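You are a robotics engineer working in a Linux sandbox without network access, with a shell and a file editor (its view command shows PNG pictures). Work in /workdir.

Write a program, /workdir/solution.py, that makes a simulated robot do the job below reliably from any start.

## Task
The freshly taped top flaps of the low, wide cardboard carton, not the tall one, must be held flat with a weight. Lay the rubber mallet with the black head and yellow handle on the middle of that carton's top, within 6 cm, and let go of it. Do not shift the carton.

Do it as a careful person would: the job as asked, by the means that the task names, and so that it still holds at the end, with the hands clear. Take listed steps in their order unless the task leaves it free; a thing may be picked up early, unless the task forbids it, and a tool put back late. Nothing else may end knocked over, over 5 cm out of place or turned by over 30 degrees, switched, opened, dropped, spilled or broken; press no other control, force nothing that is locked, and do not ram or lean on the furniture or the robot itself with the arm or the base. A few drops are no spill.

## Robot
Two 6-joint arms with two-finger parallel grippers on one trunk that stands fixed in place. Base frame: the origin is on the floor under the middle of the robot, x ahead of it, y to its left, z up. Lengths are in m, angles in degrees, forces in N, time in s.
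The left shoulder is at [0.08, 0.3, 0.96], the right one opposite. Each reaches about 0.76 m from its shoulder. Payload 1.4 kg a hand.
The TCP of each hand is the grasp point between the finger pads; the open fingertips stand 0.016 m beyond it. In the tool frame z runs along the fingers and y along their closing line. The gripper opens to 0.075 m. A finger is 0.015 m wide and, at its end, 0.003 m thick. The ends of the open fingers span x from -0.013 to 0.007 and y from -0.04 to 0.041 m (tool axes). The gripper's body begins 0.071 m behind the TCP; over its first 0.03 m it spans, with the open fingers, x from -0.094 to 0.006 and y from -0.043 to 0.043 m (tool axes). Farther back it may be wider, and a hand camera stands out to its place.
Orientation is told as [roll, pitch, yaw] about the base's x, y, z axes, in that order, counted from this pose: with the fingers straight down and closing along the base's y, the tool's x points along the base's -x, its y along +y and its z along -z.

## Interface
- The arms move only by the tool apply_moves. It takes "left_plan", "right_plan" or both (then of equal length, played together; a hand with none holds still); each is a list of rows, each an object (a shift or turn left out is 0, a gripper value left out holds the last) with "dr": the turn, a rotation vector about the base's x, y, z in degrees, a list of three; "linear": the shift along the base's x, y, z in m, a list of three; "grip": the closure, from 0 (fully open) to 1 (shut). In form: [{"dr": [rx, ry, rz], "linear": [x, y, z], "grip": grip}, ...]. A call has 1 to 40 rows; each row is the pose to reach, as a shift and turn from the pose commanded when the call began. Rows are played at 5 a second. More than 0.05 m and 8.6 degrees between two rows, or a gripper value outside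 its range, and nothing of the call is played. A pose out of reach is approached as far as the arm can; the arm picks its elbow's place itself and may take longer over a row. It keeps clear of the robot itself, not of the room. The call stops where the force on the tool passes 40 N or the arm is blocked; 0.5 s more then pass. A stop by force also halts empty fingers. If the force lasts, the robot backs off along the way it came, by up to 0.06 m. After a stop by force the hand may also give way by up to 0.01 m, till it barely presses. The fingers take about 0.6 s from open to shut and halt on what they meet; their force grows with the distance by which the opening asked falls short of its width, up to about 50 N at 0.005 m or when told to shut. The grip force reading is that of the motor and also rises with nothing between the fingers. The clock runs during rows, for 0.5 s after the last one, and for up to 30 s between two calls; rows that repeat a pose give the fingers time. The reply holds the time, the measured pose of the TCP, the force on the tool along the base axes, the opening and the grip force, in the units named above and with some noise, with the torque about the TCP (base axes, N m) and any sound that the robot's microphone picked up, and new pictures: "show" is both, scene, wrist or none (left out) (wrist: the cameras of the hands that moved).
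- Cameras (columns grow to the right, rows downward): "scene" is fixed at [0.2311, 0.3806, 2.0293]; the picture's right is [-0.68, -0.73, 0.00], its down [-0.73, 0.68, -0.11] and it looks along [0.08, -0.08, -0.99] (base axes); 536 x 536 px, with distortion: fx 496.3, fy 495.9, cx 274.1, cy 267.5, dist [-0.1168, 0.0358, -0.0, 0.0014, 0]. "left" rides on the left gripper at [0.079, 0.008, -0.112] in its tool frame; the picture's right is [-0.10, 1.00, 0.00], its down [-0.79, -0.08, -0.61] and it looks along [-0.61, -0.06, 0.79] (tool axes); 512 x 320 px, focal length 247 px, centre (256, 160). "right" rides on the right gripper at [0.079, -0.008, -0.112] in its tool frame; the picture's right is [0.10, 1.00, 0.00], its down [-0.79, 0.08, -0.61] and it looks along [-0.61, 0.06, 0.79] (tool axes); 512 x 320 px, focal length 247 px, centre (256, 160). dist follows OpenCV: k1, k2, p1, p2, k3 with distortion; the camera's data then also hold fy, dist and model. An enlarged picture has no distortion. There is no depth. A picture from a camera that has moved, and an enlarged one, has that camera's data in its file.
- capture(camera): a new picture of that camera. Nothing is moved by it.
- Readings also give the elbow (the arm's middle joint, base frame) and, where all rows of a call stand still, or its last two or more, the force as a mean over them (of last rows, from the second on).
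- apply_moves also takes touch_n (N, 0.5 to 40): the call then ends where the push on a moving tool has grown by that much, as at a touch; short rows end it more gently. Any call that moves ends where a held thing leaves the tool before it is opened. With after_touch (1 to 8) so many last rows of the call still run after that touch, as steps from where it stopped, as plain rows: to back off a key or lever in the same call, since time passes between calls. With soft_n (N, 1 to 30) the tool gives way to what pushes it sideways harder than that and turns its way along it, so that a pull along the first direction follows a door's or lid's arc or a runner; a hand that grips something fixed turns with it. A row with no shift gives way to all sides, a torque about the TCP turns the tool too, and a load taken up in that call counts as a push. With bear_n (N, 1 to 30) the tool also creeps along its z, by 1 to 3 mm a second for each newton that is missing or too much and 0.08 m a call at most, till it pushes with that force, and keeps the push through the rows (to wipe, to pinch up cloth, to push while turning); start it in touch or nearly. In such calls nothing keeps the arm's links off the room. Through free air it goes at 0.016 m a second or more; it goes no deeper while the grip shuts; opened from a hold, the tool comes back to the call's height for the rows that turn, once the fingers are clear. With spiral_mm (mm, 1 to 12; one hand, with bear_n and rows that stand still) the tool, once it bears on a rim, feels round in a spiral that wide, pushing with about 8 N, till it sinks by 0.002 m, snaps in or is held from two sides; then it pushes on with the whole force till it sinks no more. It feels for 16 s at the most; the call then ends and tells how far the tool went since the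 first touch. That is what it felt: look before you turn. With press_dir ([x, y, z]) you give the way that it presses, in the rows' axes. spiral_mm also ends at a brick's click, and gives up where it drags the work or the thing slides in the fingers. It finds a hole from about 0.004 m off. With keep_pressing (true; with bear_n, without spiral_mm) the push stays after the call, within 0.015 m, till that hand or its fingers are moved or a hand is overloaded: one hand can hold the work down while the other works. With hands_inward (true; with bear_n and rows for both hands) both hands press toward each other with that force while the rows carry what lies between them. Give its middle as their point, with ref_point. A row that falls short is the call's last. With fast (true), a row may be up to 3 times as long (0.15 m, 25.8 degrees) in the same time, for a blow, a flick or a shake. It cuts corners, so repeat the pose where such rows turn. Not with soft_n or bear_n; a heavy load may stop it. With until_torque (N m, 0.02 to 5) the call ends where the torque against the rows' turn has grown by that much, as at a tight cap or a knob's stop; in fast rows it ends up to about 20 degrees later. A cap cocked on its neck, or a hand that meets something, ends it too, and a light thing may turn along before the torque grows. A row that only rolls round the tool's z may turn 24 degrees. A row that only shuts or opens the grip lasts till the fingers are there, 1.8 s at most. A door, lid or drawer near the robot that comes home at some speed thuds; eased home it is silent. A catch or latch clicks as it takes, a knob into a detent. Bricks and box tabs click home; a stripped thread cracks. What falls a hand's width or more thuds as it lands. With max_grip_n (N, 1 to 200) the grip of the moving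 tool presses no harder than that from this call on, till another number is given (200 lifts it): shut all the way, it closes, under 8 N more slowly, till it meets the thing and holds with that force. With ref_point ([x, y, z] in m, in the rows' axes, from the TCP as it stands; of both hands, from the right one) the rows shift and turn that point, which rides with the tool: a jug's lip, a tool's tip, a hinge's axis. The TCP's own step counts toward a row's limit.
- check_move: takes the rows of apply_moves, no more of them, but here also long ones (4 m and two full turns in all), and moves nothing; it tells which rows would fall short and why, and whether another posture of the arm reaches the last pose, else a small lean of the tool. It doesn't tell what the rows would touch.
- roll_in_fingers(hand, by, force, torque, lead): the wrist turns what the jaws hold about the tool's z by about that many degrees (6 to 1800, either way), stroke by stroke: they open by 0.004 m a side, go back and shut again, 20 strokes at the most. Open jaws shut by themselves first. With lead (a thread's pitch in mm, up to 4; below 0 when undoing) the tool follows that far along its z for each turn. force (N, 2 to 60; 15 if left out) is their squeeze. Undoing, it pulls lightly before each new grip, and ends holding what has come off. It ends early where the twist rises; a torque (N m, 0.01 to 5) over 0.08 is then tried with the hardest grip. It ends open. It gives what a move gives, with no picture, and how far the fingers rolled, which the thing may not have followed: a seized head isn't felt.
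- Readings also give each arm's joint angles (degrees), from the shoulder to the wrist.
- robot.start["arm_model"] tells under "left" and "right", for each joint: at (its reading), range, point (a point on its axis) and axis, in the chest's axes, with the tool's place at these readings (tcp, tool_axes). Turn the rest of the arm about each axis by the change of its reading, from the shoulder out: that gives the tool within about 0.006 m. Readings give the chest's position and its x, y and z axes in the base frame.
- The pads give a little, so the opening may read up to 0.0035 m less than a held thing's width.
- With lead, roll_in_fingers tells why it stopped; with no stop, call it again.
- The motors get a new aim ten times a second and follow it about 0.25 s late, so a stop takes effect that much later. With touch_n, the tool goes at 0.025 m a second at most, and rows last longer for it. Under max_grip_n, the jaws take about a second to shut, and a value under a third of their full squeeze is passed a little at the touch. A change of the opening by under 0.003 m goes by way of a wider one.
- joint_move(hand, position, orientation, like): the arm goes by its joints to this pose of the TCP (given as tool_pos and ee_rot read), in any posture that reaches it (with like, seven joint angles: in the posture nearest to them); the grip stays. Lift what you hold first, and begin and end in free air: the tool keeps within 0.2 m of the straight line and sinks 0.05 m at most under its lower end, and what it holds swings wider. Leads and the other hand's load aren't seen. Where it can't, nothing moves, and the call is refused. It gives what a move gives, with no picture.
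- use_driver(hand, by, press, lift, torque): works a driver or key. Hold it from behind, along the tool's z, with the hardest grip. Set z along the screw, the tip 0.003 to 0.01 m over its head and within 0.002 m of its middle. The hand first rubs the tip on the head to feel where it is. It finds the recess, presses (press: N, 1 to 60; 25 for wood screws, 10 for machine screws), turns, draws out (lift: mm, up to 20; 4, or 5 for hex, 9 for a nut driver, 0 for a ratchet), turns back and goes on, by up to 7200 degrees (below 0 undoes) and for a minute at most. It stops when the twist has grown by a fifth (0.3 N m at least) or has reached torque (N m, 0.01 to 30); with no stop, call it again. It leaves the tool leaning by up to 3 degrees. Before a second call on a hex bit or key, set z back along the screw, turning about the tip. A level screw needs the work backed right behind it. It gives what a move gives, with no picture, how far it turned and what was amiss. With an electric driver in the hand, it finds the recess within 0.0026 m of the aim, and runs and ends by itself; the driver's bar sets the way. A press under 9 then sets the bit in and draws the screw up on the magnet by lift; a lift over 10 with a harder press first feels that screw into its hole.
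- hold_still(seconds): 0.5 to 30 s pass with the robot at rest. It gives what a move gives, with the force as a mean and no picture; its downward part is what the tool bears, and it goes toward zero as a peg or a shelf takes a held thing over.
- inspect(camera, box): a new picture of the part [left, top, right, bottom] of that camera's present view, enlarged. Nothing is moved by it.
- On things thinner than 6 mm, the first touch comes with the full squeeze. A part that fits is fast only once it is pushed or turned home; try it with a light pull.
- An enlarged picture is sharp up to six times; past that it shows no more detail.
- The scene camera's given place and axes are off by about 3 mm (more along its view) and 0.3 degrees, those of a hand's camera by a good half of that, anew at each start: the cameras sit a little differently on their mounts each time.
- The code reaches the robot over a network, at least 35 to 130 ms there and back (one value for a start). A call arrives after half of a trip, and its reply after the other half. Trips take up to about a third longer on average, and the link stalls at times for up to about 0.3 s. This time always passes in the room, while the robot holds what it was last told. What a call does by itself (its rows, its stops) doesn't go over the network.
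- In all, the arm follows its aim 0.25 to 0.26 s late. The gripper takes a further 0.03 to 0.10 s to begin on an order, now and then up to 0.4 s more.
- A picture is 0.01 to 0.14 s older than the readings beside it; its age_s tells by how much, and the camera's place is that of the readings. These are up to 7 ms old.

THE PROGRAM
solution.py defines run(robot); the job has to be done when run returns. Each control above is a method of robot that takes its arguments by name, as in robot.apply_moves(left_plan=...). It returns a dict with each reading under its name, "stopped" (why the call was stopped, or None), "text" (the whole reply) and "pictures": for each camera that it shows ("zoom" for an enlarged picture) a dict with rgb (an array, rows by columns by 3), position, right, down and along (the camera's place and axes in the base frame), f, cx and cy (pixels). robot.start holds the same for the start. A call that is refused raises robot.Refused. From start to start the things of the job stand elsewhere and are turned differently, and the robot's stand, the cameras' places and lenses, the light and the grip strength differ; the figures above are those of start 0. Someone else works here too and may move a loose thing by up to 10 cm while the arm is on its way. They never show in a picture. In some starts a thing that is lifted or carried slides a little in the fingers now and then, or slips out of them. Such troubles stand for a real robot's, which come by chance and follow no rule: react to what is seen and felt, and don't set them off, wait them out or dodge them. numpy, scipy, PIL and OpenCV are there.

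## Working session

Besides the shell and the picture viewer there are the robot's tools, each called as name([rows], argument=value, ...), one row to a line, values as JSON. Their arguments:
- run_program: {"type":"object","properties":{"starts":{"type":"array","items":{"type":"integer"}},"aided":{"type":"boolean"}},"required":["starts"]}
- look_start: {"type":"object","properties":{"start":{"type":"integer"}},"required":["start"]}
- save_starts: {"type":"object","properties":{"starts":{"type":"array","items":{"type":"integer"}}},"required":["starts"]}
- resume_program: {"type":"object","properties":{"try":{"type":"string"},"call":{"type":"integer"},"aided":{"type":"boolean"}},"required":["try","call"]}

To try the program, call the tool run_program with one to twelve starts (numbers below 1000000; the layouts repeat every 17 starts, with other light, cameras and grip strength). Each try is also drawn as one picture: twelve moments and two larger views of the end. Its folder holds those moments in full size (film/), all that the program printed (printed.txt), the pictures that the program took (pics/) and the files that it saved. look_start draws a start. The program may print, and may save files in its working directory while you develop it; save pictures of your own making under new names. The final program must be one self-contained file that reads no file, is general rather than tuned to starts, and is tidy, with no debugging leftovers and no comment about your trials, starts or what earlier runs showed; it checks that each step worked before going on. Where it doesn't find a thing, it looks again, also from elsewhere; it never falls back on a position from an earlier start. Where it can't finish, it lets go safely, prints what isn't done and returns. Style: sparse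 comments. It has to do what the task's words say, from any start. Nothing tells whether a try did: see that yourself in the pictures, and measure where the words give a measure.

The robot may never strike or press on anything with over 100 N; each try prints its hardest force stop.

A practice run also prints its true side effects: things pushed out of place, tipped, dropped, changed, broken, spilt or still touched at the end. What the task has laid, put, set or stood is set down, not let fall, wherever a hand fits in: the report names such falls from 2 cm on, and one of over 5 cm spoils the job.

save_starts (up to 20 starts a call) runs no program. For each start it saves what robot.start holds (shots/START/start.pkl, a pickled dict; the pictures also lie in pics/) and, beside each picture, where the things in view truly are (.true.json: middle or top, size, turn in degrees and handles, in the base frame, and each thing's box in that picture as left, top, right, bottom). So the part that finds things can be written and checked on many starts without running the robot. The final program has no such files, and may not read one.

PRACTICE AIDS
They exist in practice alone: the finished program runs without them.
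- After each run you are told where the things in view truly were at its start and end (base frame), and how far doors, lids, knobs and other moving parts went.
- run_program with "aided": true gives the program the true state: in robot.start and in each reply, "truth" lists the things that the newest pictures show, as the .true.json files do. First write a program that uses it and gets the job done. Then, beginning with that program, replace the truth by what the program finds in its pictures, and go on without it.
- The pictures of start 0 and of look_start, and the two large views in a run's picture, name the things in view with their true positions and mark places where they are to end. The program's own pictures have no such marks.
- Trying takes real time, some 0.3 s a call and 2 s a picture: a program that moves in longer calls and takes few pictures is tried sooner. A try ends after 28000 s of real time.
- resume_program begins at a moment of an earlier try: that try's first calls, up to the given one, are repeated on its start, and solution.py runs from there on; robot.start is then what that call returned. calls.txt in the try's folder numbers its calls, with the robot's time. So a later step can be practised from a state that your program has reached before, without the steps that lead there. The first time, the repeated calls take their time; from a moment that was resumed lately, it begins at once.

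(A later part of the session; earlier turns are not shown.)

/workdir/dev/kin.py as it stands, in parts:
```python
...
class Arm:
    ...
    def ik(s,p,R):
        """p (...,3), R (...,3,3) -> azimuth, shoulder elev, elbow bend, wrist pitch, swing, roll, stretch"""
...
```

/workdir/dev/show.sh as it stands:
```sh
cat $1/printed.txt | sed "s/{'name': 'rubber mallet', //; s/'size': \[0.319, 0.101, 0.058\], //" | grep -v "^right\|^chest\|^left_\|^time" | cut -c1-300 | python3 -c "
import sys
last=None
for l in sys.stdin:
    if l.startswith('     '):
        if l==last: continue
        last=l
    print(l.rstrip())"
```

```bash
cd /workdir; sh dev/show.sh $(ls -d runs/* | tail -1)
```

```text
t 1.2 aim [-0.08  0.    0.06] pos [0.4176, 0.2969, 0.9319] [-0.3, 0.1, -0.8] F [8.1, 0.5, 1.1] T [0.03, -0.02, -0.02] gap 0.0751 0.1 q [0.4, 29.7, 0.0, 78.0, 72.5, 89.7, -0.4] None
      'centre': [0.433, 0.191, 0.819], 'yaw': -7.0, 'tilt': 0, 'foot_top_z': [0.79, 0.848], 'handles': [[0.333, 0.203, 0.805]]}
====  0.08 10 (array([-14.49120756,  41.45435514,  36.81396051,  84.72404454,
         1.29724233,  -7.37866294]), np.float64(0.48988052683804184))
t 2.6 aim [0.512 0.181 0.911] pos [0.5112, 0.1815, 0.9182] [-0.4, -10.6, -6.9] F [-12.0, 4.1, -3.5] T [-0.08, -0.07, -0.09] gap 0.0751 0.1 q [14.4, 47.4, 0.0, 50.9, 71.2, 91.0, 7.4] None
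      'centre': [0.433, 0.191, 0.819], 'yaw': -7.0, 'tilt': 0, 'foot_top_z': [0.79, 0.848], 'handles': [[0.333, 0.203, 0.805]]}
t 3.6 aim [0.512 0.181 0.851] pos [0.5127, 0.1813, 0.8527] [0.0, -10.2, -6.9] F [-8.6, 3.4, 0.0] T [-0.03, 0.03, -0.05] gap 0.0751 0.1 q [14.5, 48.9, 0.0, 63.2, 57.8, 91.3, 7.4] None
t 5.8 aim [0.512 0.181 0.791] pos [0.5132, 0.1825, 0.8267] [0.2, -9.8, -6.9] F [1.8, -0.6, -0.8] T [0.0, 0.02, 0.06] gap 0.0751 0.1 q [14.3, 50.8, 0.0, 65.7, 53.8, 91.4, 7.3] stopped in row 8 (left hand): the force on the tool changed by as much as was asked; the commanded pose now lies on the row's
left joints allow a turn about the tool's z of: [130.0, -110.0]
stopped in row 8 (left hand): the force on the tool changed by as much as was asked; the commanded pose now lies on the row's line, as far along as the tool got
t 6.6 aim [0.    0.    0.003] pos [0.5122, 0.1821, 0.8297] [0.4, -9.4, -7.0] F [-6.5, 2.0, -0.6] T [-0.06, -0.01, 0.0] gap 0.0751 0.0 q [14.5, 50.9, 0.0, 64.9, 54.9, 91.6, 7.4] None
t 8.3 aim [0 0 0] pos [0.5121, 0.1809, 0.8299] [0.0, -9.4, -6.1] F [-3.3, 0.3, 0.5] T [-0.16, 0.03, 0.16] gap 0.0233 49.5 q [14.5, 50.9, 0.0, 64.9, 54.9, 91.4, 8.3] None
      'centre': [0.434, 0.194, 0.819], 'yaw': -8.0, 'tilt': 1, 'foot_top_z': [0.789, 0.849], 'handles': [[0.334, 0.208, 0.805]]}
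t 11.3 aim [0.   0.   0.06] pos [0.508, 0.1834, 0.8743] [0.6, -7.3, -6.6] F [-3.9, 2.0, -5.1] T [0.02, 0.01, 0.06] gap 0.0228 49.7 q [14.4, 50.7, 0.0, 55.2, 67.0, 91.6, 7.7] None
      'centre': [0.43, 0.202, 0.865], 'yaw': -11.0, 'tilt': 3, 'foot_top_z': [0.829, 0.902], 'handles': [[0.332, 0.222, 0.855]]}
t 14.9 aim [0.512 0.181 0.811] pos [0.5081, 0.1833, 0.8744] [0.6, -7.3, -6.7] F [-4.1, 0.5, -6.2] T [-0.02, -0.01, 0.02] gap 0.0228 50.8 q [14.4, 50.7, 0.0, 55.2, 67.0, 91.6, 7.7] None
t 15.7 aim [0 0 0] pos [0.5081, 0.1833, 0.8744] [0.6, -7.3, -6.7] F [-4.8, 1.2, -5.4] T [0.0, 0.01, 0.03] gap 0.0228 50.3 q [14.4, 50.7, 0.0, 55.2, 67.0, 91.6, 7.7] None
      'centre': [0.43, 0.202, 0.866], 'yaw': -11.0, 'tilt': 3, 'foot_top_z': [0.829, 0.902], 'handles': [[0.332, 0.222, 0.855]]}
t 18.7 aim [ 0.    0.   -0.06] pos [0.5091, 0.1835, 0.8304] [0.5, -8.2, -6.7] F [6.4, -1.6, 2.1] T [-0.16, -0.25, 0.03] gap 0.0228 50.1 q [14.4, 51.3, 0.0, 64.0, 56.7, 91.6, 7.7] None
      'centre': [0.431, 0.202, 0.82], 'yaw': -12.0, 'tilt': 2, 'foot_top_z': [0.789, 0.85], 'handles': [[0.333, 0.223, 0.806]]}
t 20.3 aim [0 0 0] pos [0.5117, 0.1826, 0.8297] [0.5, -8.9, -6.7] F [3.9, -0.3, 1.2] T [0.02, 0.05, -0.02] gap 0.075 0.0 q [14.4, 51.3, 0.0, 64.1, 55.8, 91.7, 7.6] None
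      'centre': [0.431, 0.203, 0.819], 'yaw': -12.0, 'tilt': 0, 'foot_top_z': [0.79, 0.848], 'handles': [[0.333, 0.223, 0.805]]}
t 21.4 aim [0.  0.  0.1] pos [0.5118, 0.1823, 0.9303] [0.4, -9.5, -6.8] F [-8.7, 2.6, -3.5] T [0.0, -0.09, -0.03] gap 0.075 0.1 q [14.5, 50.3, 0.0, 42.9, 77.5, 91.7, 7.6] None
====  0.03 10 (array([-14.3923398 ,  56.91604247,  62.83756034,  74.08702223,
         0.41530838,  -2.35603605]), np.float64(0.44062588399938324))
t 22.5 aim [0.46  0.197 0.911] pos [0.4617, 0.197, 0.9065] [0.0, -9.4, -12.0] F [9.5, -2.6, 2.0] T [0.08, 0.07, 0.08] gap 0.075 0.0 q [14.3, 34.1, 0.0, 75.9, 60.6, 90.4, 2.3] None
      'centre': [0.431, 0.203, 0.819], 'yaw': -12.0, 'tilt': 0, 'foot_top_z': [0.79, 0.848], 'handles': [[0.333, 0.223, 0.805]]}
t 23.4 aim [0.46  0.197 0.851] pos [0.4629, 0.1961, 0.8617] [0.0, -11.4, -12.0] F [-0.2, 0.2, 2.5] T [0.02, 0.03, -0.02] gap 0.075 0.1 q [14.4, 34.6, 0.0, 85.6, 48.5, 90.4, 2.4] None
t 25.6 aim [0.46  0.197 0.791] pos [0.4581, 0.197, 0.8273] [0.1, -9.5, -12.0] F [2.7, -0.4, -1.4] T [-0.02, -0.05, -0.01] gap 0.075 0.1 q [14.4, 37.9, 0.0, 88.5, 44.2, 90.5, 2.4] stopped in row 8 (left hand): the force on the tool changed by as much as was asked; the commanded pose now lies on the r
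left joints allow a turn about the tool's z of: [120.0, -120.0]
stopped in row 8 (left hand): the force on the tool changed by as much as was asked; the commanded pose now lies on the row's line, as far along as the tool got
t 26.4 aim [0.    0.    0.003] pos [0.457, 0.197, 0.8273] [0.1, -9.2, -12.1] F [-0.3, -0.3, -1.2] T [-0.02, -0.02, -0.03] gap 0.075 0.0 q [14.5, 37.9, 0.0, 88.5, 44.5, 90.5, 2.4] None
t 28.2 aim [0 0 0] pos [0.4577, 0.1968, 0.8298] [0.2, -9.2, -11.2] F [-0.1, 0.4, -0.2] T [-0.08, 0.09, 0.18] gap 0.0227 49.9 q [14.5, 37.9, 0.0, 87.8, 45.1, 90.7, 3.3] None
      'centre': [0.432, 0.206, 0.819], 'yaw': -13.0, 'tilt': 1, 'foot_top_z': [0.79, 0.849], 'handles': [[0.334, 0.228, 0.805]]}
t 31.1 aim [0.   0.   0.06] pos [0.4463, 0.2016, 0.8723] [0.8, -5.2, -11.7] F [0.8, -0.1, -6.6] T [0.1, 0.21, 0.04] gap 0.0226 50.7 q [14.4, 36.0, 0.0, 81.1, 57.8, 91.0, 2.7] None
      'centre': [0.42, 0.212, 0.865], 'yaw': -16.0, 'tilt': 10, 'foot_top_z': [0.809, 0.921], 'handles': [[0.323, 0.24, 0.866]]}
t 34.7 aim [0.46  0.197 0.811] pos [0.4465, 0.2015, 0.8726] [0.7, -5.3, -11.7] F [1.5, -0.2, -6.3] T [0.09, 0.18, 0.05] gap 0.0226 50.2 q [14.4, 36.0, 0.0, 81.0, 57.8, 91.0, 2.7] None
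      'centre': [0.421, 0.212, 0.865], 'yaw': -16.0, 'tilt': 10, 'foot_top_z': [0.809, 0.922], 'handles': [[0.323, 0.24, 0.867]]}
t 35.6 aim [0 0 0] pos [0.4465, 0.2014, 0.8727] [0.7, -5.3, -11.7] F [0.4, -0.4, -7.7] T [0.1, 0.21, 0.06] gap 0.0226 50.4 q [14.4, 36.0, 0.0, 81.0, 57.8, 91.0, 2.7] None
      'centre': [0.421, 0.212, 0.865], 'yaw': -16.0, 'tilt': 10, 'foot_top_z': [0.809, 0.922], 'handles': [[0.324, 0.24, 0.867]]}
t 38.5 aim [ 0.    0.   -0.06] pos [0.4481, 0.2006, 0.8378] [0.5, -7.0, -11.8] F [1.5, -0.4, 3.0] T [-0.09, -0.02, 0.11] gap 0.0224 49.8 q [14.4, 37.1, 0.0, 87.4, 48.6, 90.9, 2.7] None
      'centre': [0.422, 0.211, 0.829], 'yaw': -16.0, 'tilt': 5, 'foot_top_z': [0.787, 0.872], 'handles': [[0.325, 0.24, 0.823]]}
t 40.1 aim [0 0 0] pos [0.4559, 0.198, 0.8352] [0.3, -9.1, -11.8] F [-0.5, 0.8, -0.1] T [0.03, 0.1, 0.05] gap 0.075 0.2 q [14.5, 37.1, 0.0, 87.9, 46.0, 90.7, 2.6] None
      'centre': [0.42, 0.213, 0.819], 'yaw': -16.0, 'tilt': 0, 'foot_top_z': [0.79, 0.848], 'handles': [[0.324, 0.241, 0.805]]}
t 41.3 aim [0.  0.  0.1] pos [0.4597, 0.1981, 0.9271] [0.3, -8.9, -11.8] F [-4.3, 1.6, -2.4] T [-0.01, -0.07, 0.06] gap 0.075 0.0 q [14.3, 33.7, 0.0, 71.9, 65.4, 90.7, 2.4] None
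====  -0.03 10 (array([-13.49856025,  73.18792791,  86.37243326,  66.82483134,
        -0.43423663,   2.46348443]), np.float64(0.37652261839130674))
t 42.3 aim [0.391 0.221 0.911] pos [0.3933, 0.2207, 0.9155] [-0.2, -10.4, -16.0] F [6.2, -2.4, 0.4] T [0.04, 0.02, 0.04] gap 0.075 0.1 q [13.4, 16.7, 0.0, 99.1, 53.8, 89.4, -2.5] None
      'centre': [0.42, 0.213, 0.819], 'yaw': -16.0, 'tilt': 0, 'foot_top_z': [0.79, 0.848], 'handles': [[0.324, 0.241, 0.805]]}
t 43.3 aim [0.391 0.221 0.851] pos [0.3918, 0.2198, 0.8592] [0.0, -11.4, -16.4] F [3.3, -0.6, 1.4] T [0.07, 0.15, -0.02] gap 0.075 0.0 q [13.7, 19.5, 0.0, 109.0, 40.2, 89.5, -2.6] None
t 46.4 aim [0.391 0.221 0.791] pos [0.3869, 0.221, 0.8067] [-0.1, -9.2, -16.2] F [0.8, -0.4, -0.1] T [0.0, 0.05, -0.03] gap 0.075 0.0 q [13.7, 26.1, 0.0, 113.1, 31.7, 89.5, -2.5] stopped in row 13 (left hand): the force on the tool changed by as much as was asked; the commanded pose now lies on the
left joints allow a turn about the tool's z of: [120.0, -120.0]
stopped in row 13 (left hand): the force on the tool changed by as much as was asked; the commanded pose now lies on the row's line, as far along as the tool got
t 47.2 aim [0.    0.    0.003] pos [0.3871, 0.2213, 0.8069] [-0.1, -9.2, -16.2] F [-0.2, -0.6, -2.2] T [-0.03, -0.02, -0.05] gap 0.075 0.1 q [13.6, 26.0, 0.0, 113.1, 31.7, 89.5, -2.5] None
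t 49.0 aim [0 0 0] pos [0.3866, 0.2215, 0.8072] [-0.3, -9.0, -16.1] F [-0.7, -0.4, 0.3] T [0.01, 0.03, -0.01] gap 0.0269 49.9 q [13.5, 26.1, 0.0, 113.0, 31.9, 89.3, -2.5] None
      'centre': [0.42, 0.213, 0.819], 'yaw': -16.0, 'tilt': 0, 'foot_top_z': [0.79, 0.848], 'handles': [[0.324, 0.242, 0.805]]}
t 51.9 aim [0.   0.   0.06] pos [0.3839, 0.2215, 0.8586] [-0.4, -7.9, -16.1] F [0.8, 0.0, -4.2] T [0.0, 0.12, -0.03] gap 0.0263 50.0 q [13.6, 20.9, 0.0, 107.2, 44.0, 89.2, -2.5] None
      'centre': [0.419, 0.212, 0.858], 'yaw': -17.0, 'tilt': 17, 'foot_top_z': [0.782, 0.933], 'handles': [[0.324, 0.242, 0.874]]}
t 55.5 aim [0.391 0.221 0.811] pos [0.384, 0.2215, 0.8589] [-0.4, -7.9, -16.1] F [-0.3, -0.6, -3.3] T [0.0, 0.07, -0.06] gap 0.0263 50.3 q [13.6, 20.9, 0.0, 107.2, 44.0, 89.2, -2.5] None
      'centre': [0.419, 0.212, 0.858], 'yaw': -17.0, 'tilt': 17, 'foot_top_z': [0.782, 0.934], 'handles': [[0.324, 0.241, 0.874]]}
t 56.4 aim [0 0 0] pos [0.384, 0.2215, 0.8589] [-0.4, -7.9, -16.1] F [1.1, -1.1, -4.5] T [-0.01, 0.07, -0.04] gap 0.0263 49.8 q [13.6, 20.9, 0.0, 107.2, 44.0, 89.2, -2.5] None
t 59.3 aim [ 0.    0.   -0.06] pos [0.373, 0.2242, 0.8115] [-0.2, -6.3, -16.1] F [-2.0, 0.4, 2.8] T [-0.13, -0.04, 0.0] gap 0.0263 49.9 q [13.7, 25.2, 0.0, 113.3, 35.3, 89.5, -2.4] None
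      'centre': [0.407, 0.217, 0.823], 'yaw': -17.0, 'tilt': 2, 'foot_top_z': [0.789, 0.857], 'handles': [[0.31, 0.246, 0.812]]}
t 60.9 aim [0 0 0] pos [0.3853, 0.2217, 0.8094] [-0.2, -9.1, -16.0] F [-1.4, 0.2, 0.4] T [0.03, 0.07, 0.02] gap 0.0751 0.1 q [13.6, 25.5, 0.0, 113.3, 32.2, 89.4, -2.4] None
      'centre': [0.406, 0.217, 0.819], 'yaw': -17.0, 'tilt': 0, 'foot_top_z': [0.79, 0.848], 'handles': [[0.31, 0.246, 0.805]]}
t 62.1 aim [0.  0.  0.1] pos [0.3859, 0.2213, 0.903] [-0.2, -8.6, -16.1] F [-0.9, 0.0, -2.8] T [-0.04, -0.05, 0.02] gap 0.0751 0.0 q [13.6, 17.4, 0.0, 101.2, 52.7, 89.5, -2.4] None
====  -0.11 10 (array([-12.22739705,  93.28741547, 109.01518151,  64.30621009,
        -0.82782456,   4.70042376]), np.float64(0.2999013516646576))
t 63.3 aim [0.301 0.249 0.911] pos [0.3034, 0.2495, 0.9167] [0.2, -10.5, -16.6] F [3.5, -2.8, 0.9] T [0.02, 0.0, 0.05] gap 0.0751 0.1 q [12.1, -3.6, 0.0, 121.7, 51.4, 89.3, -4.5] None
      'centre': [0.406, 0.217, 0.819], 'yaw': -17.0, 'tilt': 0, 'foot_top_z': [0.79, 0.848], 'handles': [[0.31, 0.246, 0.805]]}
t 64.3 aim [0.301 0.249 0.851] pos [0.3019, 0.2477, 0.8568] [0.0, -11.0, -17.1] F [0.5, 0.2, 2.5] T [0.06, 0.08, 0.01] gap 0.0751 0.0 q [12.4, 1.0, 0.0, 131.9, 36.1, 89.1, -4.6] None
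t 67.3 aim [0.301 0.249 0.791] pos [0.3001, 0.2495, 0.8071] [-0.1, -9.3, -17.1] F [-0.2, 0.0, 0.3] T [0.06, 0.02, -0.02] gap 0.0751 0.1 q [12.1, 9.3, 0.0, 136.6, 24.8, 89.1, -4.9] stopped in row 12 (left hand): the force on the tool changed by as much as was asked; the commanded pose now lies on the
left joints allow a turn about the tool's z of: [120.0, -130.0]
stopped in row 12 (left hand): the force on the tool changed by as much as was asked; the commanded pose now lies on the row's line, as far along as the tool got
t 68.1 aim [0.    0.    0.003] pos [0.2995, 0.2492, 0.8077] [-0.1, -9.3, -17.2] F [2.1, -0.6, -2.2] T [0.01, -0.1, -0.02] gap 0.0751 0.0 q [12.2, 9.1, 0.0, 136.6, 25.0, 89.1, -4.9] None
t 69.8 aim [0 0 0] pos [0.2991, 0.2506, 0.8078] [0.0, -9.1, -16.3] F [0.2, 0.0, -0.6] T [-0.11, -0.01, 0.16] gap 0.0341 47.7 q [12.0, 9.1, 0.0, 136.6, 25.2, 89.3, -4.2] None
      'centre': [0.406, 0.218, 0.819], 'yaw': -18.0, 'tilt': 0, 'foot_top_z': [0.79, 0.848], 'handles': [[0.311, 0.248, 0.805]]}
t 72.8 aim [0.   0.   0.06] pos [0.2992, 0.2521, 0.8637] [0.5, -8.8, -15.9] F [1.3, 0.1, -4.7] T [0.04, 0.05, 0.19] gap 0.0327 44.3 q [11.9, 1.4, 0.0, 129.7, 40.0, 89.8, -3.9] None
      'centre': [0.405, 0.215, 0.849], 'yaw': -20.0, 'tilt': 13, 'foot_top_z': [0.782, 0.916], 'handles': [[0.311, 0.25, 0.858]]}
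t 76.4 aim [0.301 0.249 0.811] pos [0.2992, 0.2521, 0.8639] [0.5, -8.8, -15.9] F [0.8, 0.0, -4.7] T [0.03, 0.09, 0.22] gap 0.0327 44.8 q [11.9, 1.4, 0.0, 129.7, 40.1, 89.8, -3.9] None
      'centre': [0.405, 0.215, 0.849], 'yaw': -20.0, 'tilt': 14, 'foot_top_z': [0.782, 0.916], 'handles': [[0.311, 0.25, 0.858]]}
t 77.3 aim [0 0 0] pos [0.2992, 0.2521, 0.864] [0.5, -8.8, -15.9] F [1.0, 1.2, -4.4] T [0.08, 0.07, 0.2] gap 0.0327 44.5 q [11.9, 1.4, 0.0, 129.7, 40.1, 89.8, -3.9] None
      'centre': [0.405, 0.215, 0.849], 'yaw': -20.0, 'tilt': 14, 'foot_top_z': [0.782, 0.917], 'handles': [[0.311, 0.25, 0.858]]}
t 80.2 aim [ 0.    0.   -0.06] pos [0.2908, 0.2549, 0.8109] [0.6, -7.3, -15.7] F [-2.6, 1.3, 2.8] T [-0.15, -0.06, 0.26] gap 0.0332 43.7 q [11.8, 8.4, 0.0, 136.7, 27.6, 90.1, -3.8] None
      'centre': [0.396, 0.219, 0.821], 'yaw': -20.0, 'tilt': 2, 'foot_top_z': [0.789, 0.853], 'handles': [[0.302, 0.253, 0.809]]}
t 81.8 aim [0 0 0] pos [0.2961, 0.252, 0.8098] [0.0, -8.8, -16.4] F [-3.1, 1.2, 1.3] T [0.05, 0.03, 0.09] gap 0.0748 0.1 q [11.8, 8.4, 0.0, 136.9, 25.9, 89.3, -4.5] None
      'centre': [0.396, 0.22, 0.819], 'yaw': -20.0, 'tilt': 0, 'foot_top_z': [0.79, 0.848], 'handles': [[0.302, 0.254, 0.805]]}
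t 83.2 aim [0.  0.  0.1] pos [0.2974, 0.2496, 0.9064] [0.1, -8.7, -17.0] F [0.2, 1.4, -2.9] T [-0.01, -0.09, 0.01] gap 0.0748 0.1 q [12.4, -2.5, 0.0, 123.1, 50.7, 89.4, -4.6] None
====  -0.11 45 (array([ -4.87273943, 129.04932864, 140.99202742,  34.06738901,
       -10.63369079,  10.82171519]), np.float64(0.1727242103605302))
t 85.0 aim [0.293 0.258 0.911] pos [0.2961, 0.2563, 0.9149] [-0.3, -45.6, -19.9] F [1.8, -2.4, 2.5] T [0.03, 0.11, 0.07] gap 0.0748 0.1 q [4.8, -38.7, 0.0, 154.0, 20.1, 78.9, -10.8] None
      'centre': [0.396, 0.22, 0.819], 'yaw': -20.0, 'tilt': 0, 'foot_top_z': [0.79, 0.848], 'handles': [[0.302, 0.254, 0.805]]}
t 86.0 aim [0.293 0.258 0.851] pos [0.2938, 0.2575, 0.8516] [0.1, -45.7, -20.0] F [0.6, -0.3, 2.7] T [0.0, 0.1, 0.05] gap 0.0748 0.1 q [4.8, -30.3, 0.0, 166.7, -1.0, 79.3, -10.7] None
t 86.8 aim [0.293 0.258 0.791] pos [0.2937, 0.2573, 0.8514] [0.1, -45.6, -20.1] F [-1.3, -0.7, 1.8] T [0.03, 0.06, 0.02] gap 0.0748 0.0 q [4.9, -30.3, 0.0, 166.7, -1.0, 79.3, -10.7] None
left hand out of reach, approached as far as the arm can: row 1 (row 1: the arm would meet the robot's body; short by 0.004 m and 0.0 degrees)
left joints allow a turn about the tool's z of: [70.0, -110.0]
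t 87.6 aim [0.    0.    0.003] pos [0.2922, 0.2574, 0.8515] [0.0, -45.4, -20.0] F [-0.4, -0.8, -1.2] T [0.01, 0.0, 0.02] gap 0.0748 0.1 q [4.9, -30.6, 0.0, 166.7, -0.5, 79.3, -10.7] None
t 89.7 aim [0 0 0] pos [0.2911, 0.2575, 0.851] [0.1, -45.1, -20.1] F [-0.2, 0.4, -1.2] T [-0.02, -0.06, 0.01] gap 0.0002 38.4 q [4.9, -30.6, 0.0, 166.6, -0.1, 79.3, -10.9] None
t 92.7 aim [0.   0.   0.06] pos [0.2915, 0.2577, 0.9086] [0.1, -45.0, -20.1] F [-0.6, -1.0, -2.2] T [0.01, -0.03, 0.0] gap 0.0002 38.7 q [4.8, -39.3, 0.0, 155.4, 19.9, 79.3, -11.0] None
t 96.3 aim [0.293 0.258 0.811] pos [0.2917, 0.2577, 0.9089] [0.1, -45.1, -20.1] F [0.3, -0.2, -2.3] T [-0.01, -0.06, 0.01] gap 0.0002 38.7 q [4.8, -39.3, 0.0, 155.4, 19.9, 79.3, -11.0] None
t 97.1 aim [0 0 0] pos [0.2917, 0.2577, 0.9089] [0.1, -45.1, -20.1] F [1.1, -1.1, -2.8] T [-0.02, -0.04, 0.05] gap 0.0002 38.6 q [4.8, -39.3, 0.0, 155.3, 19.9, 79.3, -11.0] None
t 100.1 aim [ 0.    0.   -0.06] pos [0.2928, 0.2577, 0.8538] [0.2, -45.4, -20.2] F [-0.8, 0.4, 2.9] T [0.01, 0.07, 0.02] gap 0.0002 38.5 q [4.8, -31.1, 0.0, 166.2, 0.4, 79.3, -10.9] None
t 101.8 aim [0 0 0] pos [0.292, 0.2574, 0.8524] [0.1, -45.2, -20.3] F [-1.5, -1.1, 1.0] T [0.02, 0.09, -0.02] gap 0.0748 0.0 q [4.8, -30.8, 0.0, 166.4, 0.3, 79.2, -11.0] None
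t 103.1 aim [0.  0.  0.1] pos [0.2893, 0.2572, 0.9501] [0.0, -45.0, -20.4] F [-0.4, 1.2, -4.7] T [-0.02, -0.09, -0.08] gap 0.0748 0.1 q [4.9, -41.4, 0.0, 146.5, 31.0, 79.2, -11.1] None
```

```bash
cd /workdir/runs/004_start0; ls pics | grep png | tr '\n' ' '; python3 - <<E
import cv2,numpy as np,glob
f=sorted(glob.glob('pics/*_left.png'))[1:13]
a=[cv2.putText(cv2.imread(x),x[5:8],(5,20),0,.7,(0,0,255),2) for x in f]
cv2.imwrite('/workdir/v.png',np.vstack([np.hstack(a[i:i+3]) for i in range(0,12,3)]))
E
```

```text
000_left.png 000_right.png 000_scene.png 002_scene.png 004_left.png 005_left.png 008_left.png 009_left.png 009_scene.png 011_scene.png 012_left.png 013_left.png 017_scene.png 019_left.png 020_left.png 022_left.png 024_left.png 024_scene.png 026_scene.png 027_left.png 028_left.png 032_scene.png 034_left.png 035_left.png 038_left.png 039_left.png 039_scene.png 041_scene.png 042_left.png 043_left.png 047_scene.png 049_left.png 050_left.png 053_left.png 054_left.png 054_scene.png 056_scene.png 057_left.png 058_left.png 062_scene.png 064_left.png 065_left.png 067_left.png 069_left.png 069_scene.png 071_scene.png 072_left.png 073_left.png 
```

View /workdir/v.png

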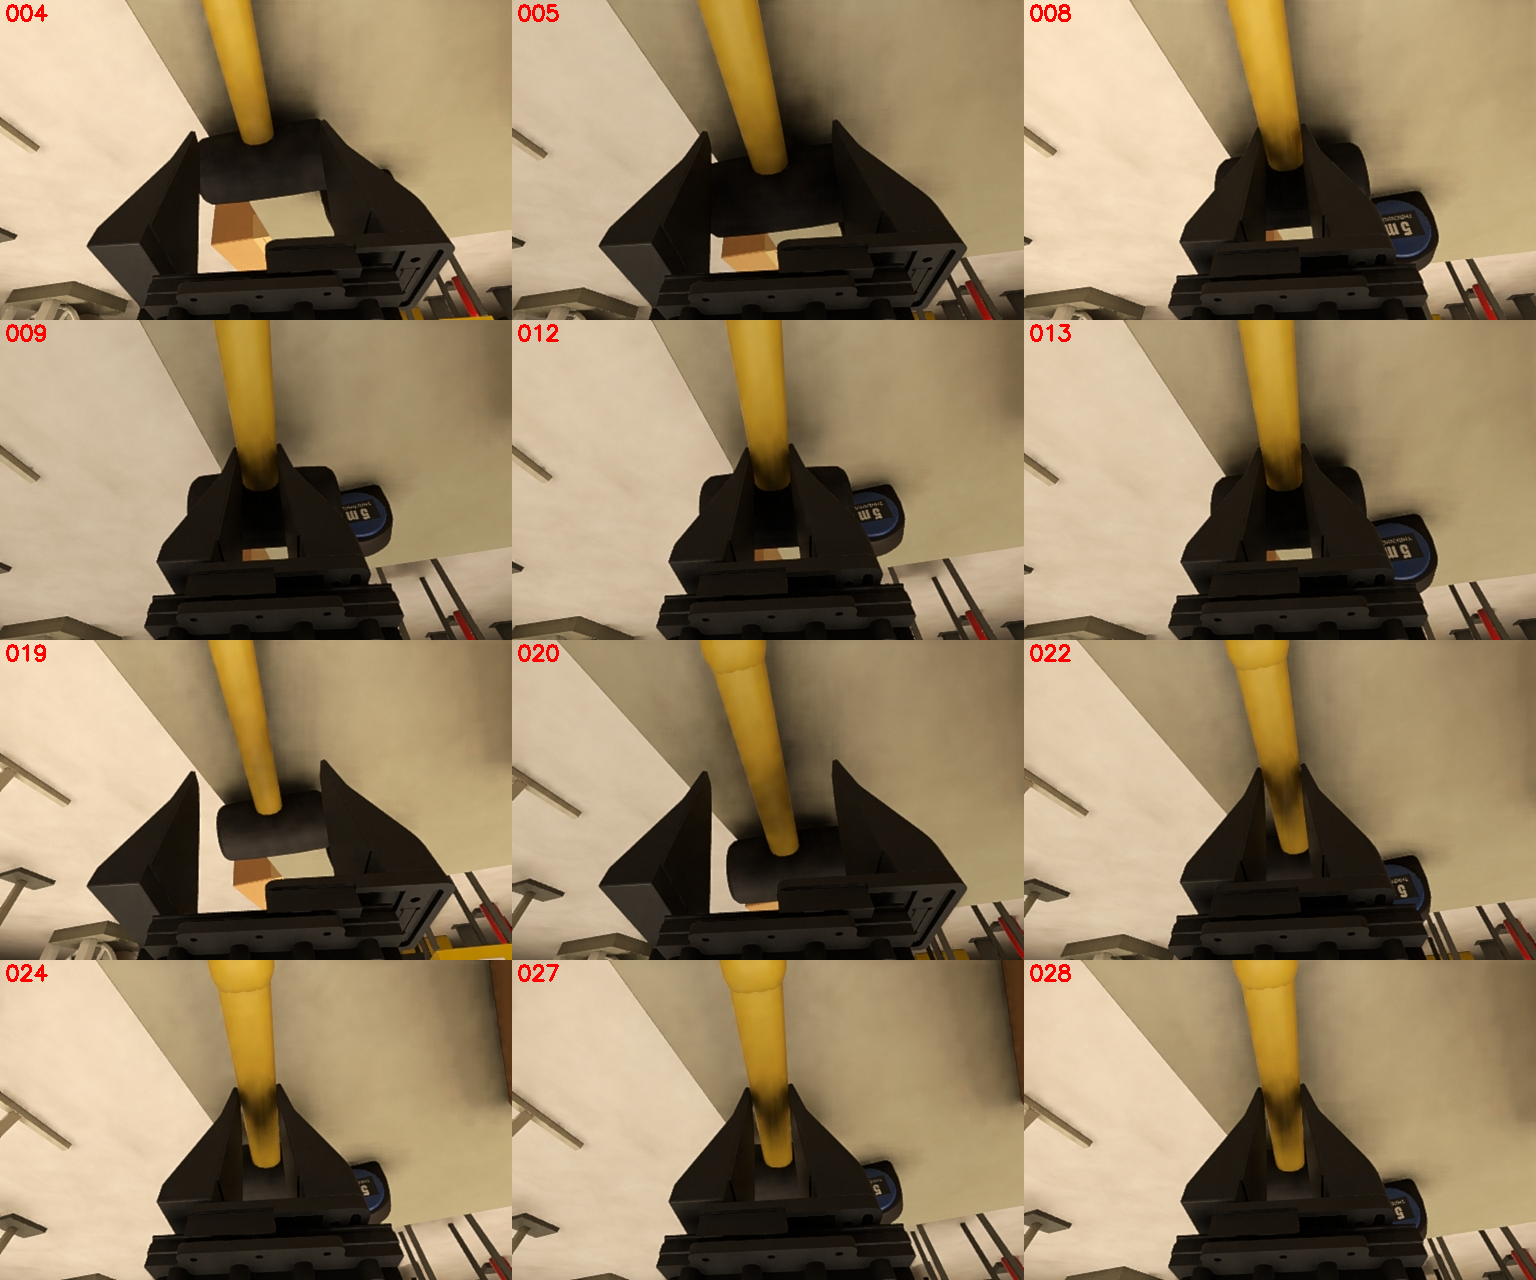

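```bash
cd /workdir; cat > dev/vis0.py <<'E'
import numpy as np,cv2,pickle,json
def project(c,P):
    d=np.asarray(P,float)-c['position']; z=d@c['along']; x=(d@c['right'])/z; y=(d@c['down'])/z
    if c.get('dist') is not None:
        k1,k2,p1,p2,k3=c['dist']; r=x*x+y*y; g=1+r*(k1+r*(k2+r*k3))
        x,y=x*g+2*p1*x*y+p2*(r+2*x*x),y*g+p1*(r+2*y*y)+2*p2*x*y
    return np.stack([c['cx']+c['f']*x,c['cy']+c.get('fy',c['f'])*y],-1)
def samp(c,P):
    uv=project(c,P).astype(np.float32); return cv2.remap(np.ascontiguousarray(c['rgb']),uv[...,0],uv[...,1],cv2.INTER_LINEAR)
E
cat > dev/t2.py <<'E'
import sys; sys.path.insert(0,'dev')
from vis0 import *
r=pickle.load(open('runs/002_start3/exp1.pkl','rb'))[0][1]; c=r['pictures']['zoom']; print({k:v for k,v in c.items() if k!='rgb'})
a=np.radians(124); d=np.array([np.cos(a),np.sin(a),0]); n=np.array([-d[1],d[0],0])
s,t=np.meshgrid(np.arange(-0.2,0.2,0.00025),np.arange(-0.08,0.08,0.00025))
P=np.array([0.559,-0.123,0.811])+s[...,None]*(d+[0,0,0.06])+t[...,None]*n
im=samp(c,P)[:,:,::-1].copy()
for k in range(0,1600,40):
    cv2.line(im,(k,0),(k,640),(255,0,0) if k%200 else (0,0,255),1)
for k in range(0,640,40): cv2.line(im,(0,k),(1600,k),(255,0,0) if k!=320 else (0,0,255),1)
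ims=[]
for st in (10,8,2,0):
    d=pickle.load(open(f'shots/{st}/start.pkl','rb')); c=d['pictures']['scene']
    x,y=np.meshgrid(np.arange(-0.2,1.4,0.004),np.arange(1.0,-1.0,-0.004))
    ims.append(samp(c,np.stack([x,y,0*x+0.79],-1))[:,:,::-1])
cv2.imwrite('v.png',np.vstack([im,np.hstack([i[:,:400] for i in ims])]))
E
python3 dev/t2.py
```

```text
{'position': array([ 0.5601, -0.0677,  1.8834]), 'right': array([0.9978, 0.0668, 0.    ]), 'down': array([ 0.0666, -0.9942, -0.0842]), 'along': array([-0.0056,  0.084 , -0.9964]), 'f': 1475.0, 'cx': 277.6, 'cy': 63.1, 'age_s': 0.07}
```

View /workdir/v.png

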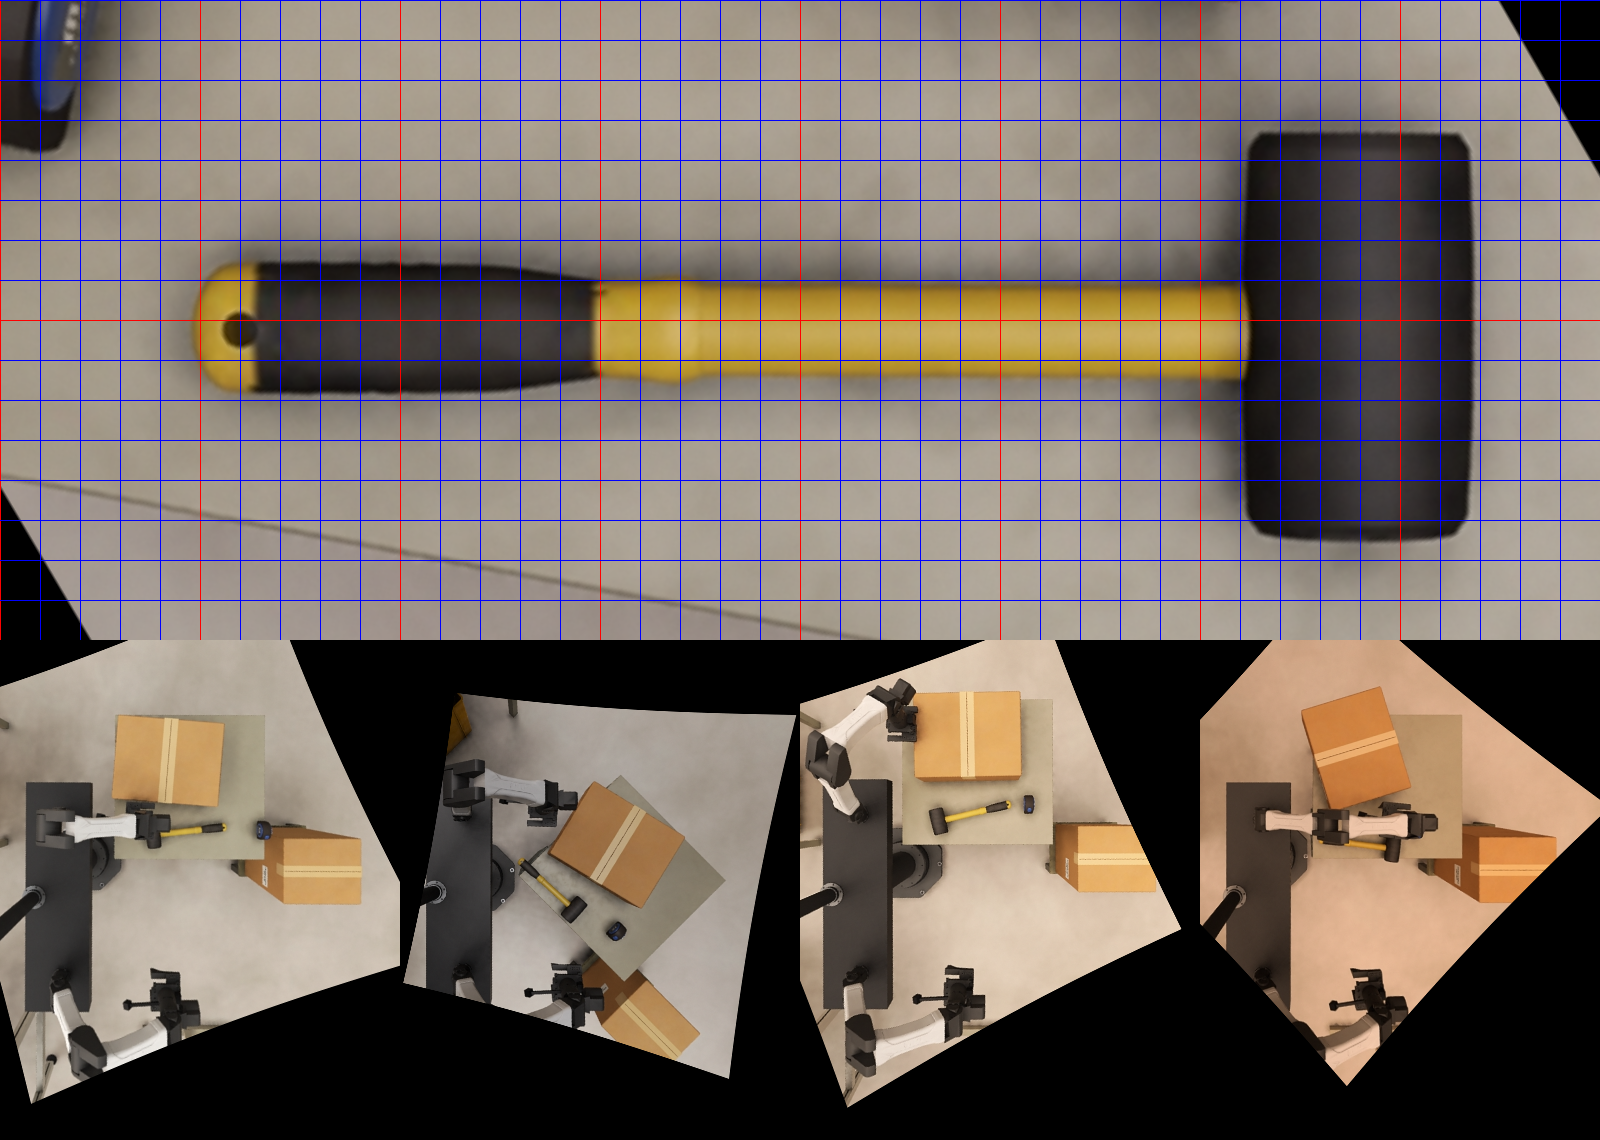

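```bash
cd /workdir; cat > dev/t3.py <<'E'
import sys; sys.path.insert(0,'dev')
from base import *; from kin import *
np.set_printoptions(precision=3,suppress=True,linewidth=200)
st=pickle.load(open('shots/3/start.pkl','rb')); arm=Arm(st,'left')
def finger(gap):
    pts=[]
    for z,x0,t in [(0.016,-0.006,0.003),(0.008,-0.012,0.006),(0.001,-0.018,0.009),(-0.01,-0.028,0.013),(-0.019,-0.037,0.017),(-0.028,-0.048,0.021),(-0.036,-0.06,0.025),(-0.05,-0.088,0.033),(-0.068,-0.09,0.035)]:
        for x in np.linspace(x0,0.007,5):
            for sg in(1,-1):
                pts+= [(x,sg*gap/2,z),(x,sg*(gap/2+t),z)]
    return np.array(pts)
body=np.array([(x,y,z) for x in np.linspace(-0.094,0.006,5) for y in(-0.043,0,0.043) for z in(-0.071,-0.101)])
cam=np.array([(x,0.008,-0.122) for x in np.linspace(0,0.088,6)])
def sd_head(P):
    r=np.hypot(P[:,0]-0.1305,P[:,2]-0.029)-0.029; a=abs(P[:,1])-0.0505
    return np.hypot(np.maximum(r,0),np.maximum(a,0))+np.minimum(np.maximum(r,a),0)
def sd_handle(P):
    s=np.clip(P[:,0],-0.145,0.11); return np.sqrt((P[:,0]-s)**2+P[:,1]**2+(P[:,2]-(0.021+0.061*s))**2)-np.where(s<-0.05,0.016,0.0115)
def reach(p,R):
    best=(0,)
    yaw=np.arange(0,360,5.); D=np.arange(0.4,0.85,0.005)
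    Y=Rot.from_euler('z',yaw[:,None],degrees=True).as_matrix()
    C=np.stack([0.08+D,0.3+0*D,0.927+0*D],-1)
    P=(Y@p)[:,None]+C[None]; RR=np.broadcast_to((Y@R)[:,None],P.shape+(3,))
    q,L=arm.ik(P,RR); ok=(L<0.510)&(abs(q[...,5])<112)&(q[...,3]<99)&(abs(q[...,4])<75)
    if not ok.any(): return best
    d=np.where(ok,D[None]-L*0.01,0); i,j=np.unravel_index(d.argmax(),d.shape)
    return D[j],yaw[i],q[i,j,4:]
res=[]
for kind in('handle','head'):
  for al in range(-45,46,5):
    for be in range(-60,61,5):
      for flip in(1,-1):
        ax=np.array([1,0,0.061]) if kind=='handle' else np.array([0,1.,0]); ax/=np.linalg.norm(ax)
        side=np.cross([0,0,1],ax); side/=np.linalg.norm(side); up=np.cross(ax,side)
        a,b=np.radians([al,be]); w=-up*np.cos(a)+side*np.sin(a); z=w*np.cos(b)+ax*np.sin(b)
        y=flip*np.cross(w,ax); x=np.cross(y,z); R=np.stack([x,y,z],1)
        for s in ([0.085,0.075,0.065,0.055,0.045] if kind=='handle' else [0,0.024,-0.024,0.03,-0.03]):
            c=np.array([s,0,0.021+0.061*s]) if kind=='handle' else np.array([0.1305,s,0.029])
            gap=0.033 if kind=='handle' else 0.064
            F=finger(gap)@R.T
            k=(c[2]+F[:,2].min()-0.002)/-w[2]; p=c+w*k
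            e=((F+p-c)@w).max()
            A=np.vstack([F,body@R.T])+p; K=cam@R.T+p
            other=sd_head(A).min() if kind=='handle' else sd_handle(A).min()
            cl=min(K[:,2].min(),sd_head(K).min(),sd_handle(K).min())-0.015
            if e>0.008 and other>0.003 and cl>0.01: res.append((kind,al,be,flip,s,round(e,3),round(other,3),round(cl,3),reach(p,R)))
for kind in('handle','head'):
    r=sorted([x for x in res if x[0]==kind],key=lambda x:-x[-1][0])
    for x in r[:14]: print(x)
    print()
for lim in (0,10,20,30):
  for kind in('handle','head'):
    r=sorted([x for x in res if x[0]==kind and abs(x[1])<=lim],key=lambda x:-x[-1][0])
    print(lim); [print(x) for x in r[:3]]
for lim in (0,10,20,30,40):
  for kind in('handle','head'):
    r=sorted([x for x in res if x[0]==kind and abs(x[2])<=lim and abs(x[1])<=35],key=lambda x:-x[-1][0])
    print('b',lim); [print(x) for x in r[:2]]
E
time python3 dev/t3.py | sed 's/np.float64//g'
```

```text
('handle', -45, -50, 1, 0.045, (0.011), (0.006), (0.011), ((0.7250000000000003), (145.0), array([-2.411, 55.997])))
('handle', -45, -45, 1, 0.045, (0.011), (0.011), (0.014), ((0.7150000000000003), (140.0), array([-2.632, 58.833])))
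('handle', -40, -50, 1, 0.045, (0.011), (0.007), (0.012), ((0.7150000000000003), (145.0), array([-4.953, 52.743])))
('handle', -45, -40, 1, 0.055, (0.012), (0.008), (0.022), ((0.7100000000000003), (135.0), array([-3.143, 62.267])))
('handle', -40, -45, 1, 0.055, (0.012), (0.005), (0.022), ((0.7100000000000003), (145.0), array([-0.49 , 52.555])))
('handle', 40, -45, 1, 0.055, (0.012), (0.005), (0.013), ((0.7100000000000003), (215.0), array([  0.51, -52.57])))
('handle', 45, -40, 1, 0.055, (0.012), (0.008), (0.014), ((0.7100000000000003), (225.0), array([  3.162, -62.281])))
('handle', -45, -40, 1, 0.045, (0.011), (0.016), (0.018), ((0.7050000000000003), (135.0), array([-2.52 , 61.823])))
('handle', -45, -35, 1, 0.065, (0.013), (0.006), (0.029), ((0.7050000000000003), (135.0), array([ 1.721, 61.966])))
('handle', -40, -40, 1, 0.065, (0.013), (0.004), (0.03), ((0.7050000000000003), (140.0), array([-1.139, 56.177])))
('handle', -35, -50, 1, 0.045, (0.012), (0.009), (0.013), ((0.7050000000000003), (150.0), array([-2.425, 45.968])))
('handle', 40, -40, 1, 0.065, (0.013), (0.004), (0.021), ((0.7050000000000003), (220.0), array([  1.159, -56.192])))
('handle', 45, -35, 1, 0.065, (0.013), (0.006), (0.022), ((0.7050000000000003), (225.0), array([ -1.702, -61.981])))
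('handle', -45, -35, 1, 0.055, (0.012), (0.013), (0.026), ((0.7000000000000003), (130.0), array([-2.742, 65.432])))

('head', 35, 60, -1, -0.03, (0.008), (0.012), (0.011), ((0.8100000000000004), (220.0), array([-27.364,  52.393])))
('head', 35, 60, -1, -0.024, (0.008), (0.008), (0.011), ((0.8050000000000004), (220.0), array([-26.956,  52.155])))
('head', 35, -55, 1, 0.03, (0.008), (0.013), (0.013), ((0.8000000000000004), (145.0), array([ 28.444, -57.281])))
('head', 35, 55, -1, -0.03, (0.008), (0.013), (0.022), ((0.8000000000000004), (215.0), array([-28.424,  57.266])))
('head', 35, -55, 1, 0.024, (0.008), (0.009), (0.013), ((0.7950000000000004), (145.0), array([ 28.022, -56.979])))
('head', 35, -50, 1, 0.03, (0.008), (0.013), (0.024), ((0.7950000000000004), (145.0), array([ 23.126, -57.766])))
('head', 35, 50, -1, -0.03, (0.008), (0.013), (0.033), ((0.7950000000000004), (215.0), array([-23.106,  57.751])))
('head', 35, 55, -1, -0.024, (0.008), (0.009), (0.022), ((0.7950000000000004), (215.0), array([-28.002,  56.965])))
('head', 30, -55, 1, 0.03, (0.011), (0.01), (0.012), ((0.7900000000000004), (140.0), array([ 24.683, -50.427])))
('head', 30, 55, -1, -0.03, (0.011), (0.01), (0.02), ((0.7900000000000004), (220.0), array([-24.662,  50.412])))
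('head', 35, -50, 1, 0.024, (0.008), (0.009), (0.024), ((0.7900000000000004), (145.0), array([ 22.712, -57.453])))
('head', 35, 50, -1, -0.024, (0.008), (0.009), (0.033), ((0.7900000000000004), (215.0), array([-22.692,  57.438])))
('head', 35, 60, -1, 0, (0.008), (0.005), (0.011), ((0.7900000000000004), (215.0), array([-31.555,  54.962])))
('head', 30, -55, 1, 0.024, (0.011), (0.005), (0.012), ((0.7850000000000004), (140.0), array([ 24.291, -50.146])))

0
('handle', 0, -50, 1, 0.055, (0.022), (0.008), (0.017), ((0.6750000000000003), (180.0), array([ 0.011, -0.01 ])))
('handle', 0, -45, 1, 0.065, (0.023), (0.006), (0.027), ((0.6600000000000003), (180.0), array([ 0.01 , -0.011])))
('handle', 0, -45, 1, 0.055, (0.022), (0.014), (0.021), ((0.6500000000000002), (180.0), array([ 0.01 , -0.011])))
0
('head', 0, -50, 1, 0.03, (0.027), (0.005), (0.014), ((0.7100000000000003), (125.0), array([ 23.661, -21.571])))
('head', 0, 50, -1, -0.03, (0.027), (0.005), (0.014), ((0.7100000000000003), (235.0), array([-23.641,  21.55 ])))
('head', 0, -55, -1, 0.03, (0.027), (0.008), (0.083), ((0.6950000000000003), (155.0), array([ 53.232, 110.436])))
10
('handle', -10, -50, 1, 0.055, (0.019), (0.005), (0.019), ((0.6750000000000003), (170.0), array([-1.053, 14.62 ])))
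('handle', -5, -50, 1, 0.055, (0.02), (0.007), (0.018), ((0.6750000000000003), (175.0), array([-0.483,  7.32 ])))
('handle', 0, -50, 1, 0.055, (0.022), (0.008), (0.017), ((0.6750000000000003), (180.0), array([ 0.011, -0.01 ])))
10
('head', 10, -55, -1, 0.024, (0.016), (0.014), (0.086), ((0.7200000000000003), (155.0), array([ 50.596, 111.418])))
('head', 10, -55, -1, 0.03, (0.016), (0.017), (0.09), ((0.7200000000000003), (155.0), array([ 50.876, 110.544])))
('head', 10, 55, 1, -0.024, (0.016), (0.014), (0.086), ((0.7200000000000003), (205.0), array([ -50.588, -111.445])))
20
('handle', -20, -50, 1, 0.055, (0.016), (0.004), (0.02), ((0.6850000000000003), (160.0), array([-2.804, 29.077])))
('handle', 20, -50, 1, 0.055, (0.016), (0.004), (0.017), ((0.6850000000000003), (200.0), array([  2.825, -29.096])))
('handle', -15, -50, 1, 0.055, (0.017), (0.003), (0.02), ((0.6800000000000003), (165.0), array([-1.796, 21.878])))
20
('head', 20, 55, -1, -0.03, (0.016), (0.004), (0.014), ((0.7650000000000003), (225.0), array([-24.152,  40.631])))
('head', 20, -50, 1, 0.03, (0.016), (0.004), (0.021), ((0.7500000000000003), (140.0), array([ 25.246, -46.353])))
('head', 20, 50, -1, -0.03, (0.016), (0.004), (0.027), ((0.7500000000000003), (220.0), array([-25.227,  46.334])))
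30
('handle', -30, -50, 1, 0.055, (0.014), (0.003), (0.02), ((0.7000000000000003), (155.0), array([-0.785, 39.288])))
('handle', 30, -50, 1, 0.055, (0.014), (0.003), (0.014), ((0.7000000000000003), (205.0), array([  0.806, -39.304])))
('handle', -30, -50, 1, 0.045, (0.013), (0.009), (0.013), ((0.6950000000000003), (155.0), array([-0.415, 39.008])))
30
('head', 30, -55, 1, 0.03, (0.011), (0.01), (0.012), ((0.7900000000000004), (140.0), array([ 24.683, -50.427])))
('head', 30, 55, -1, -0.03, (0.011), (0.01), (0.02), ((0.7900000000000004), (220.0), array([-24.662,  50.412])))
('head', 30, -55, 1, 0.024, (0.011), (0.005), (0.012), ((0.7850000000000004), (140.0), array([ 24.291, -50.146])))
b 0
('handle', -35, 0, -1, 0.045, (0.012), (0.005), (0.09), ((0.6300000000000002), (120.0), array([  18.12 , -111.621])))
('handle', 35, 0, -1, 0.045, (0.012), (0.005), (0.094), ((0.6300000000000002), (240.0), array([-18.11 , 111.604])))
b 0
('head', 35, 0, 1, -0.024, (0.008), (0.01), (0.086), ((0.7500000000000003), (195.0), array([   8.173, -101.836])))
('head', 35, 0, 1, -0.03, (0.008), (0.015), (0.086), ((0.7500000000000003), (195.0), array([   7.819, -101.31 ])))
b 10
('handle', -35, 0, -1, 0.045, (0.012), (0.005), (0.09), ((0.6300000000000002), (120.0), array([  18.12 , -111.621])))
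('handle', 35, 0, -1, 0.045, (0.012), (0.005), (0.094), ((0.6300000000000002), (240.0), array([-18.11 , 111.604])))
b 10
('head', 35, -10, -1, 0.024, (0.008), (0.009), (0.085), ((0.7600000000000003), (160.0), array([ -0.862, 105.104])))
('head', 35, -10, -1, 0.03, (0.008), (0.014), (0.085), ((0.7600000000000003), (155.0), array([ -4.811, 110.526])))
b 20
('handle', -35, -20, 1, 0.075, (0.015), (0.008), (0.048), ((0.6450000000000002), (125.0), array([ 3.249, 64.585])))
('handle', 35, -20, 1, 0.075, (0.015), (0.008), (0.042), ((0.6450000000000002), (235.0), array([ -3.234, -64.605])))
b 20
('head', 35, -20, -1, 0.03, (0.008), (0.013), (0.082), ((0.7750000000000004), (155.0), array([  6.369, 108.298])))
('head', 35, 20, 1, -0.03, (0.008), (0.013), (0.082), ((0.7750000000000004), (205.0), array([  -6.357, -108.313])))
b 30
('handle', -35, -30, 1, 0.065, (0.014), (0.013), (0.039), ((0.6600000000000003), (135.0), array([ 1.434, 56.548])))
('handle', 35, -30, 1, 0.065, (0.014), (0.013), (0.031), ((0.6600000000000003), (225.0), array([ -1.417, -56.567])))
b 30
('head', 35, -25, -1, 0.024, (0.008), (0.009), (0.079), ((0.7750000000000004), (155.0), array([ 11.624, 107.936])))
('head', 35, -25, -1, 0.03, (0.008), (0.013), (0.081), ((0.7750000000000004), (155.0), array([ 12.006, 107.483])))
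b 40
('handle', -35, -40, 1, 0.065, (0.014), (0.006), (0.032), ((0.6900000000000003), (145.0), array([ 0.783, 49.388])))
('handle', 35, -40, 1, 0.065, (0.014), (0.006), (0.024), ((0.6900000000000003), (215.0), array([ -0.764, -49.406])))
b 40
('head', 35, -40, 1, 0.024, (0.008), (0.01), (0.046), ((0.7750000000000004), (155.0), array([ 22.873, -67.325])))
('head', 35, -40, 1, 0.03, (0.008), (0.014), (0.046), ((0.7750000000000004), (150.0), array([ 17.913, -62.548])))
real	0m19.922s
user	0m18.009s
sys	0m1.931s
```

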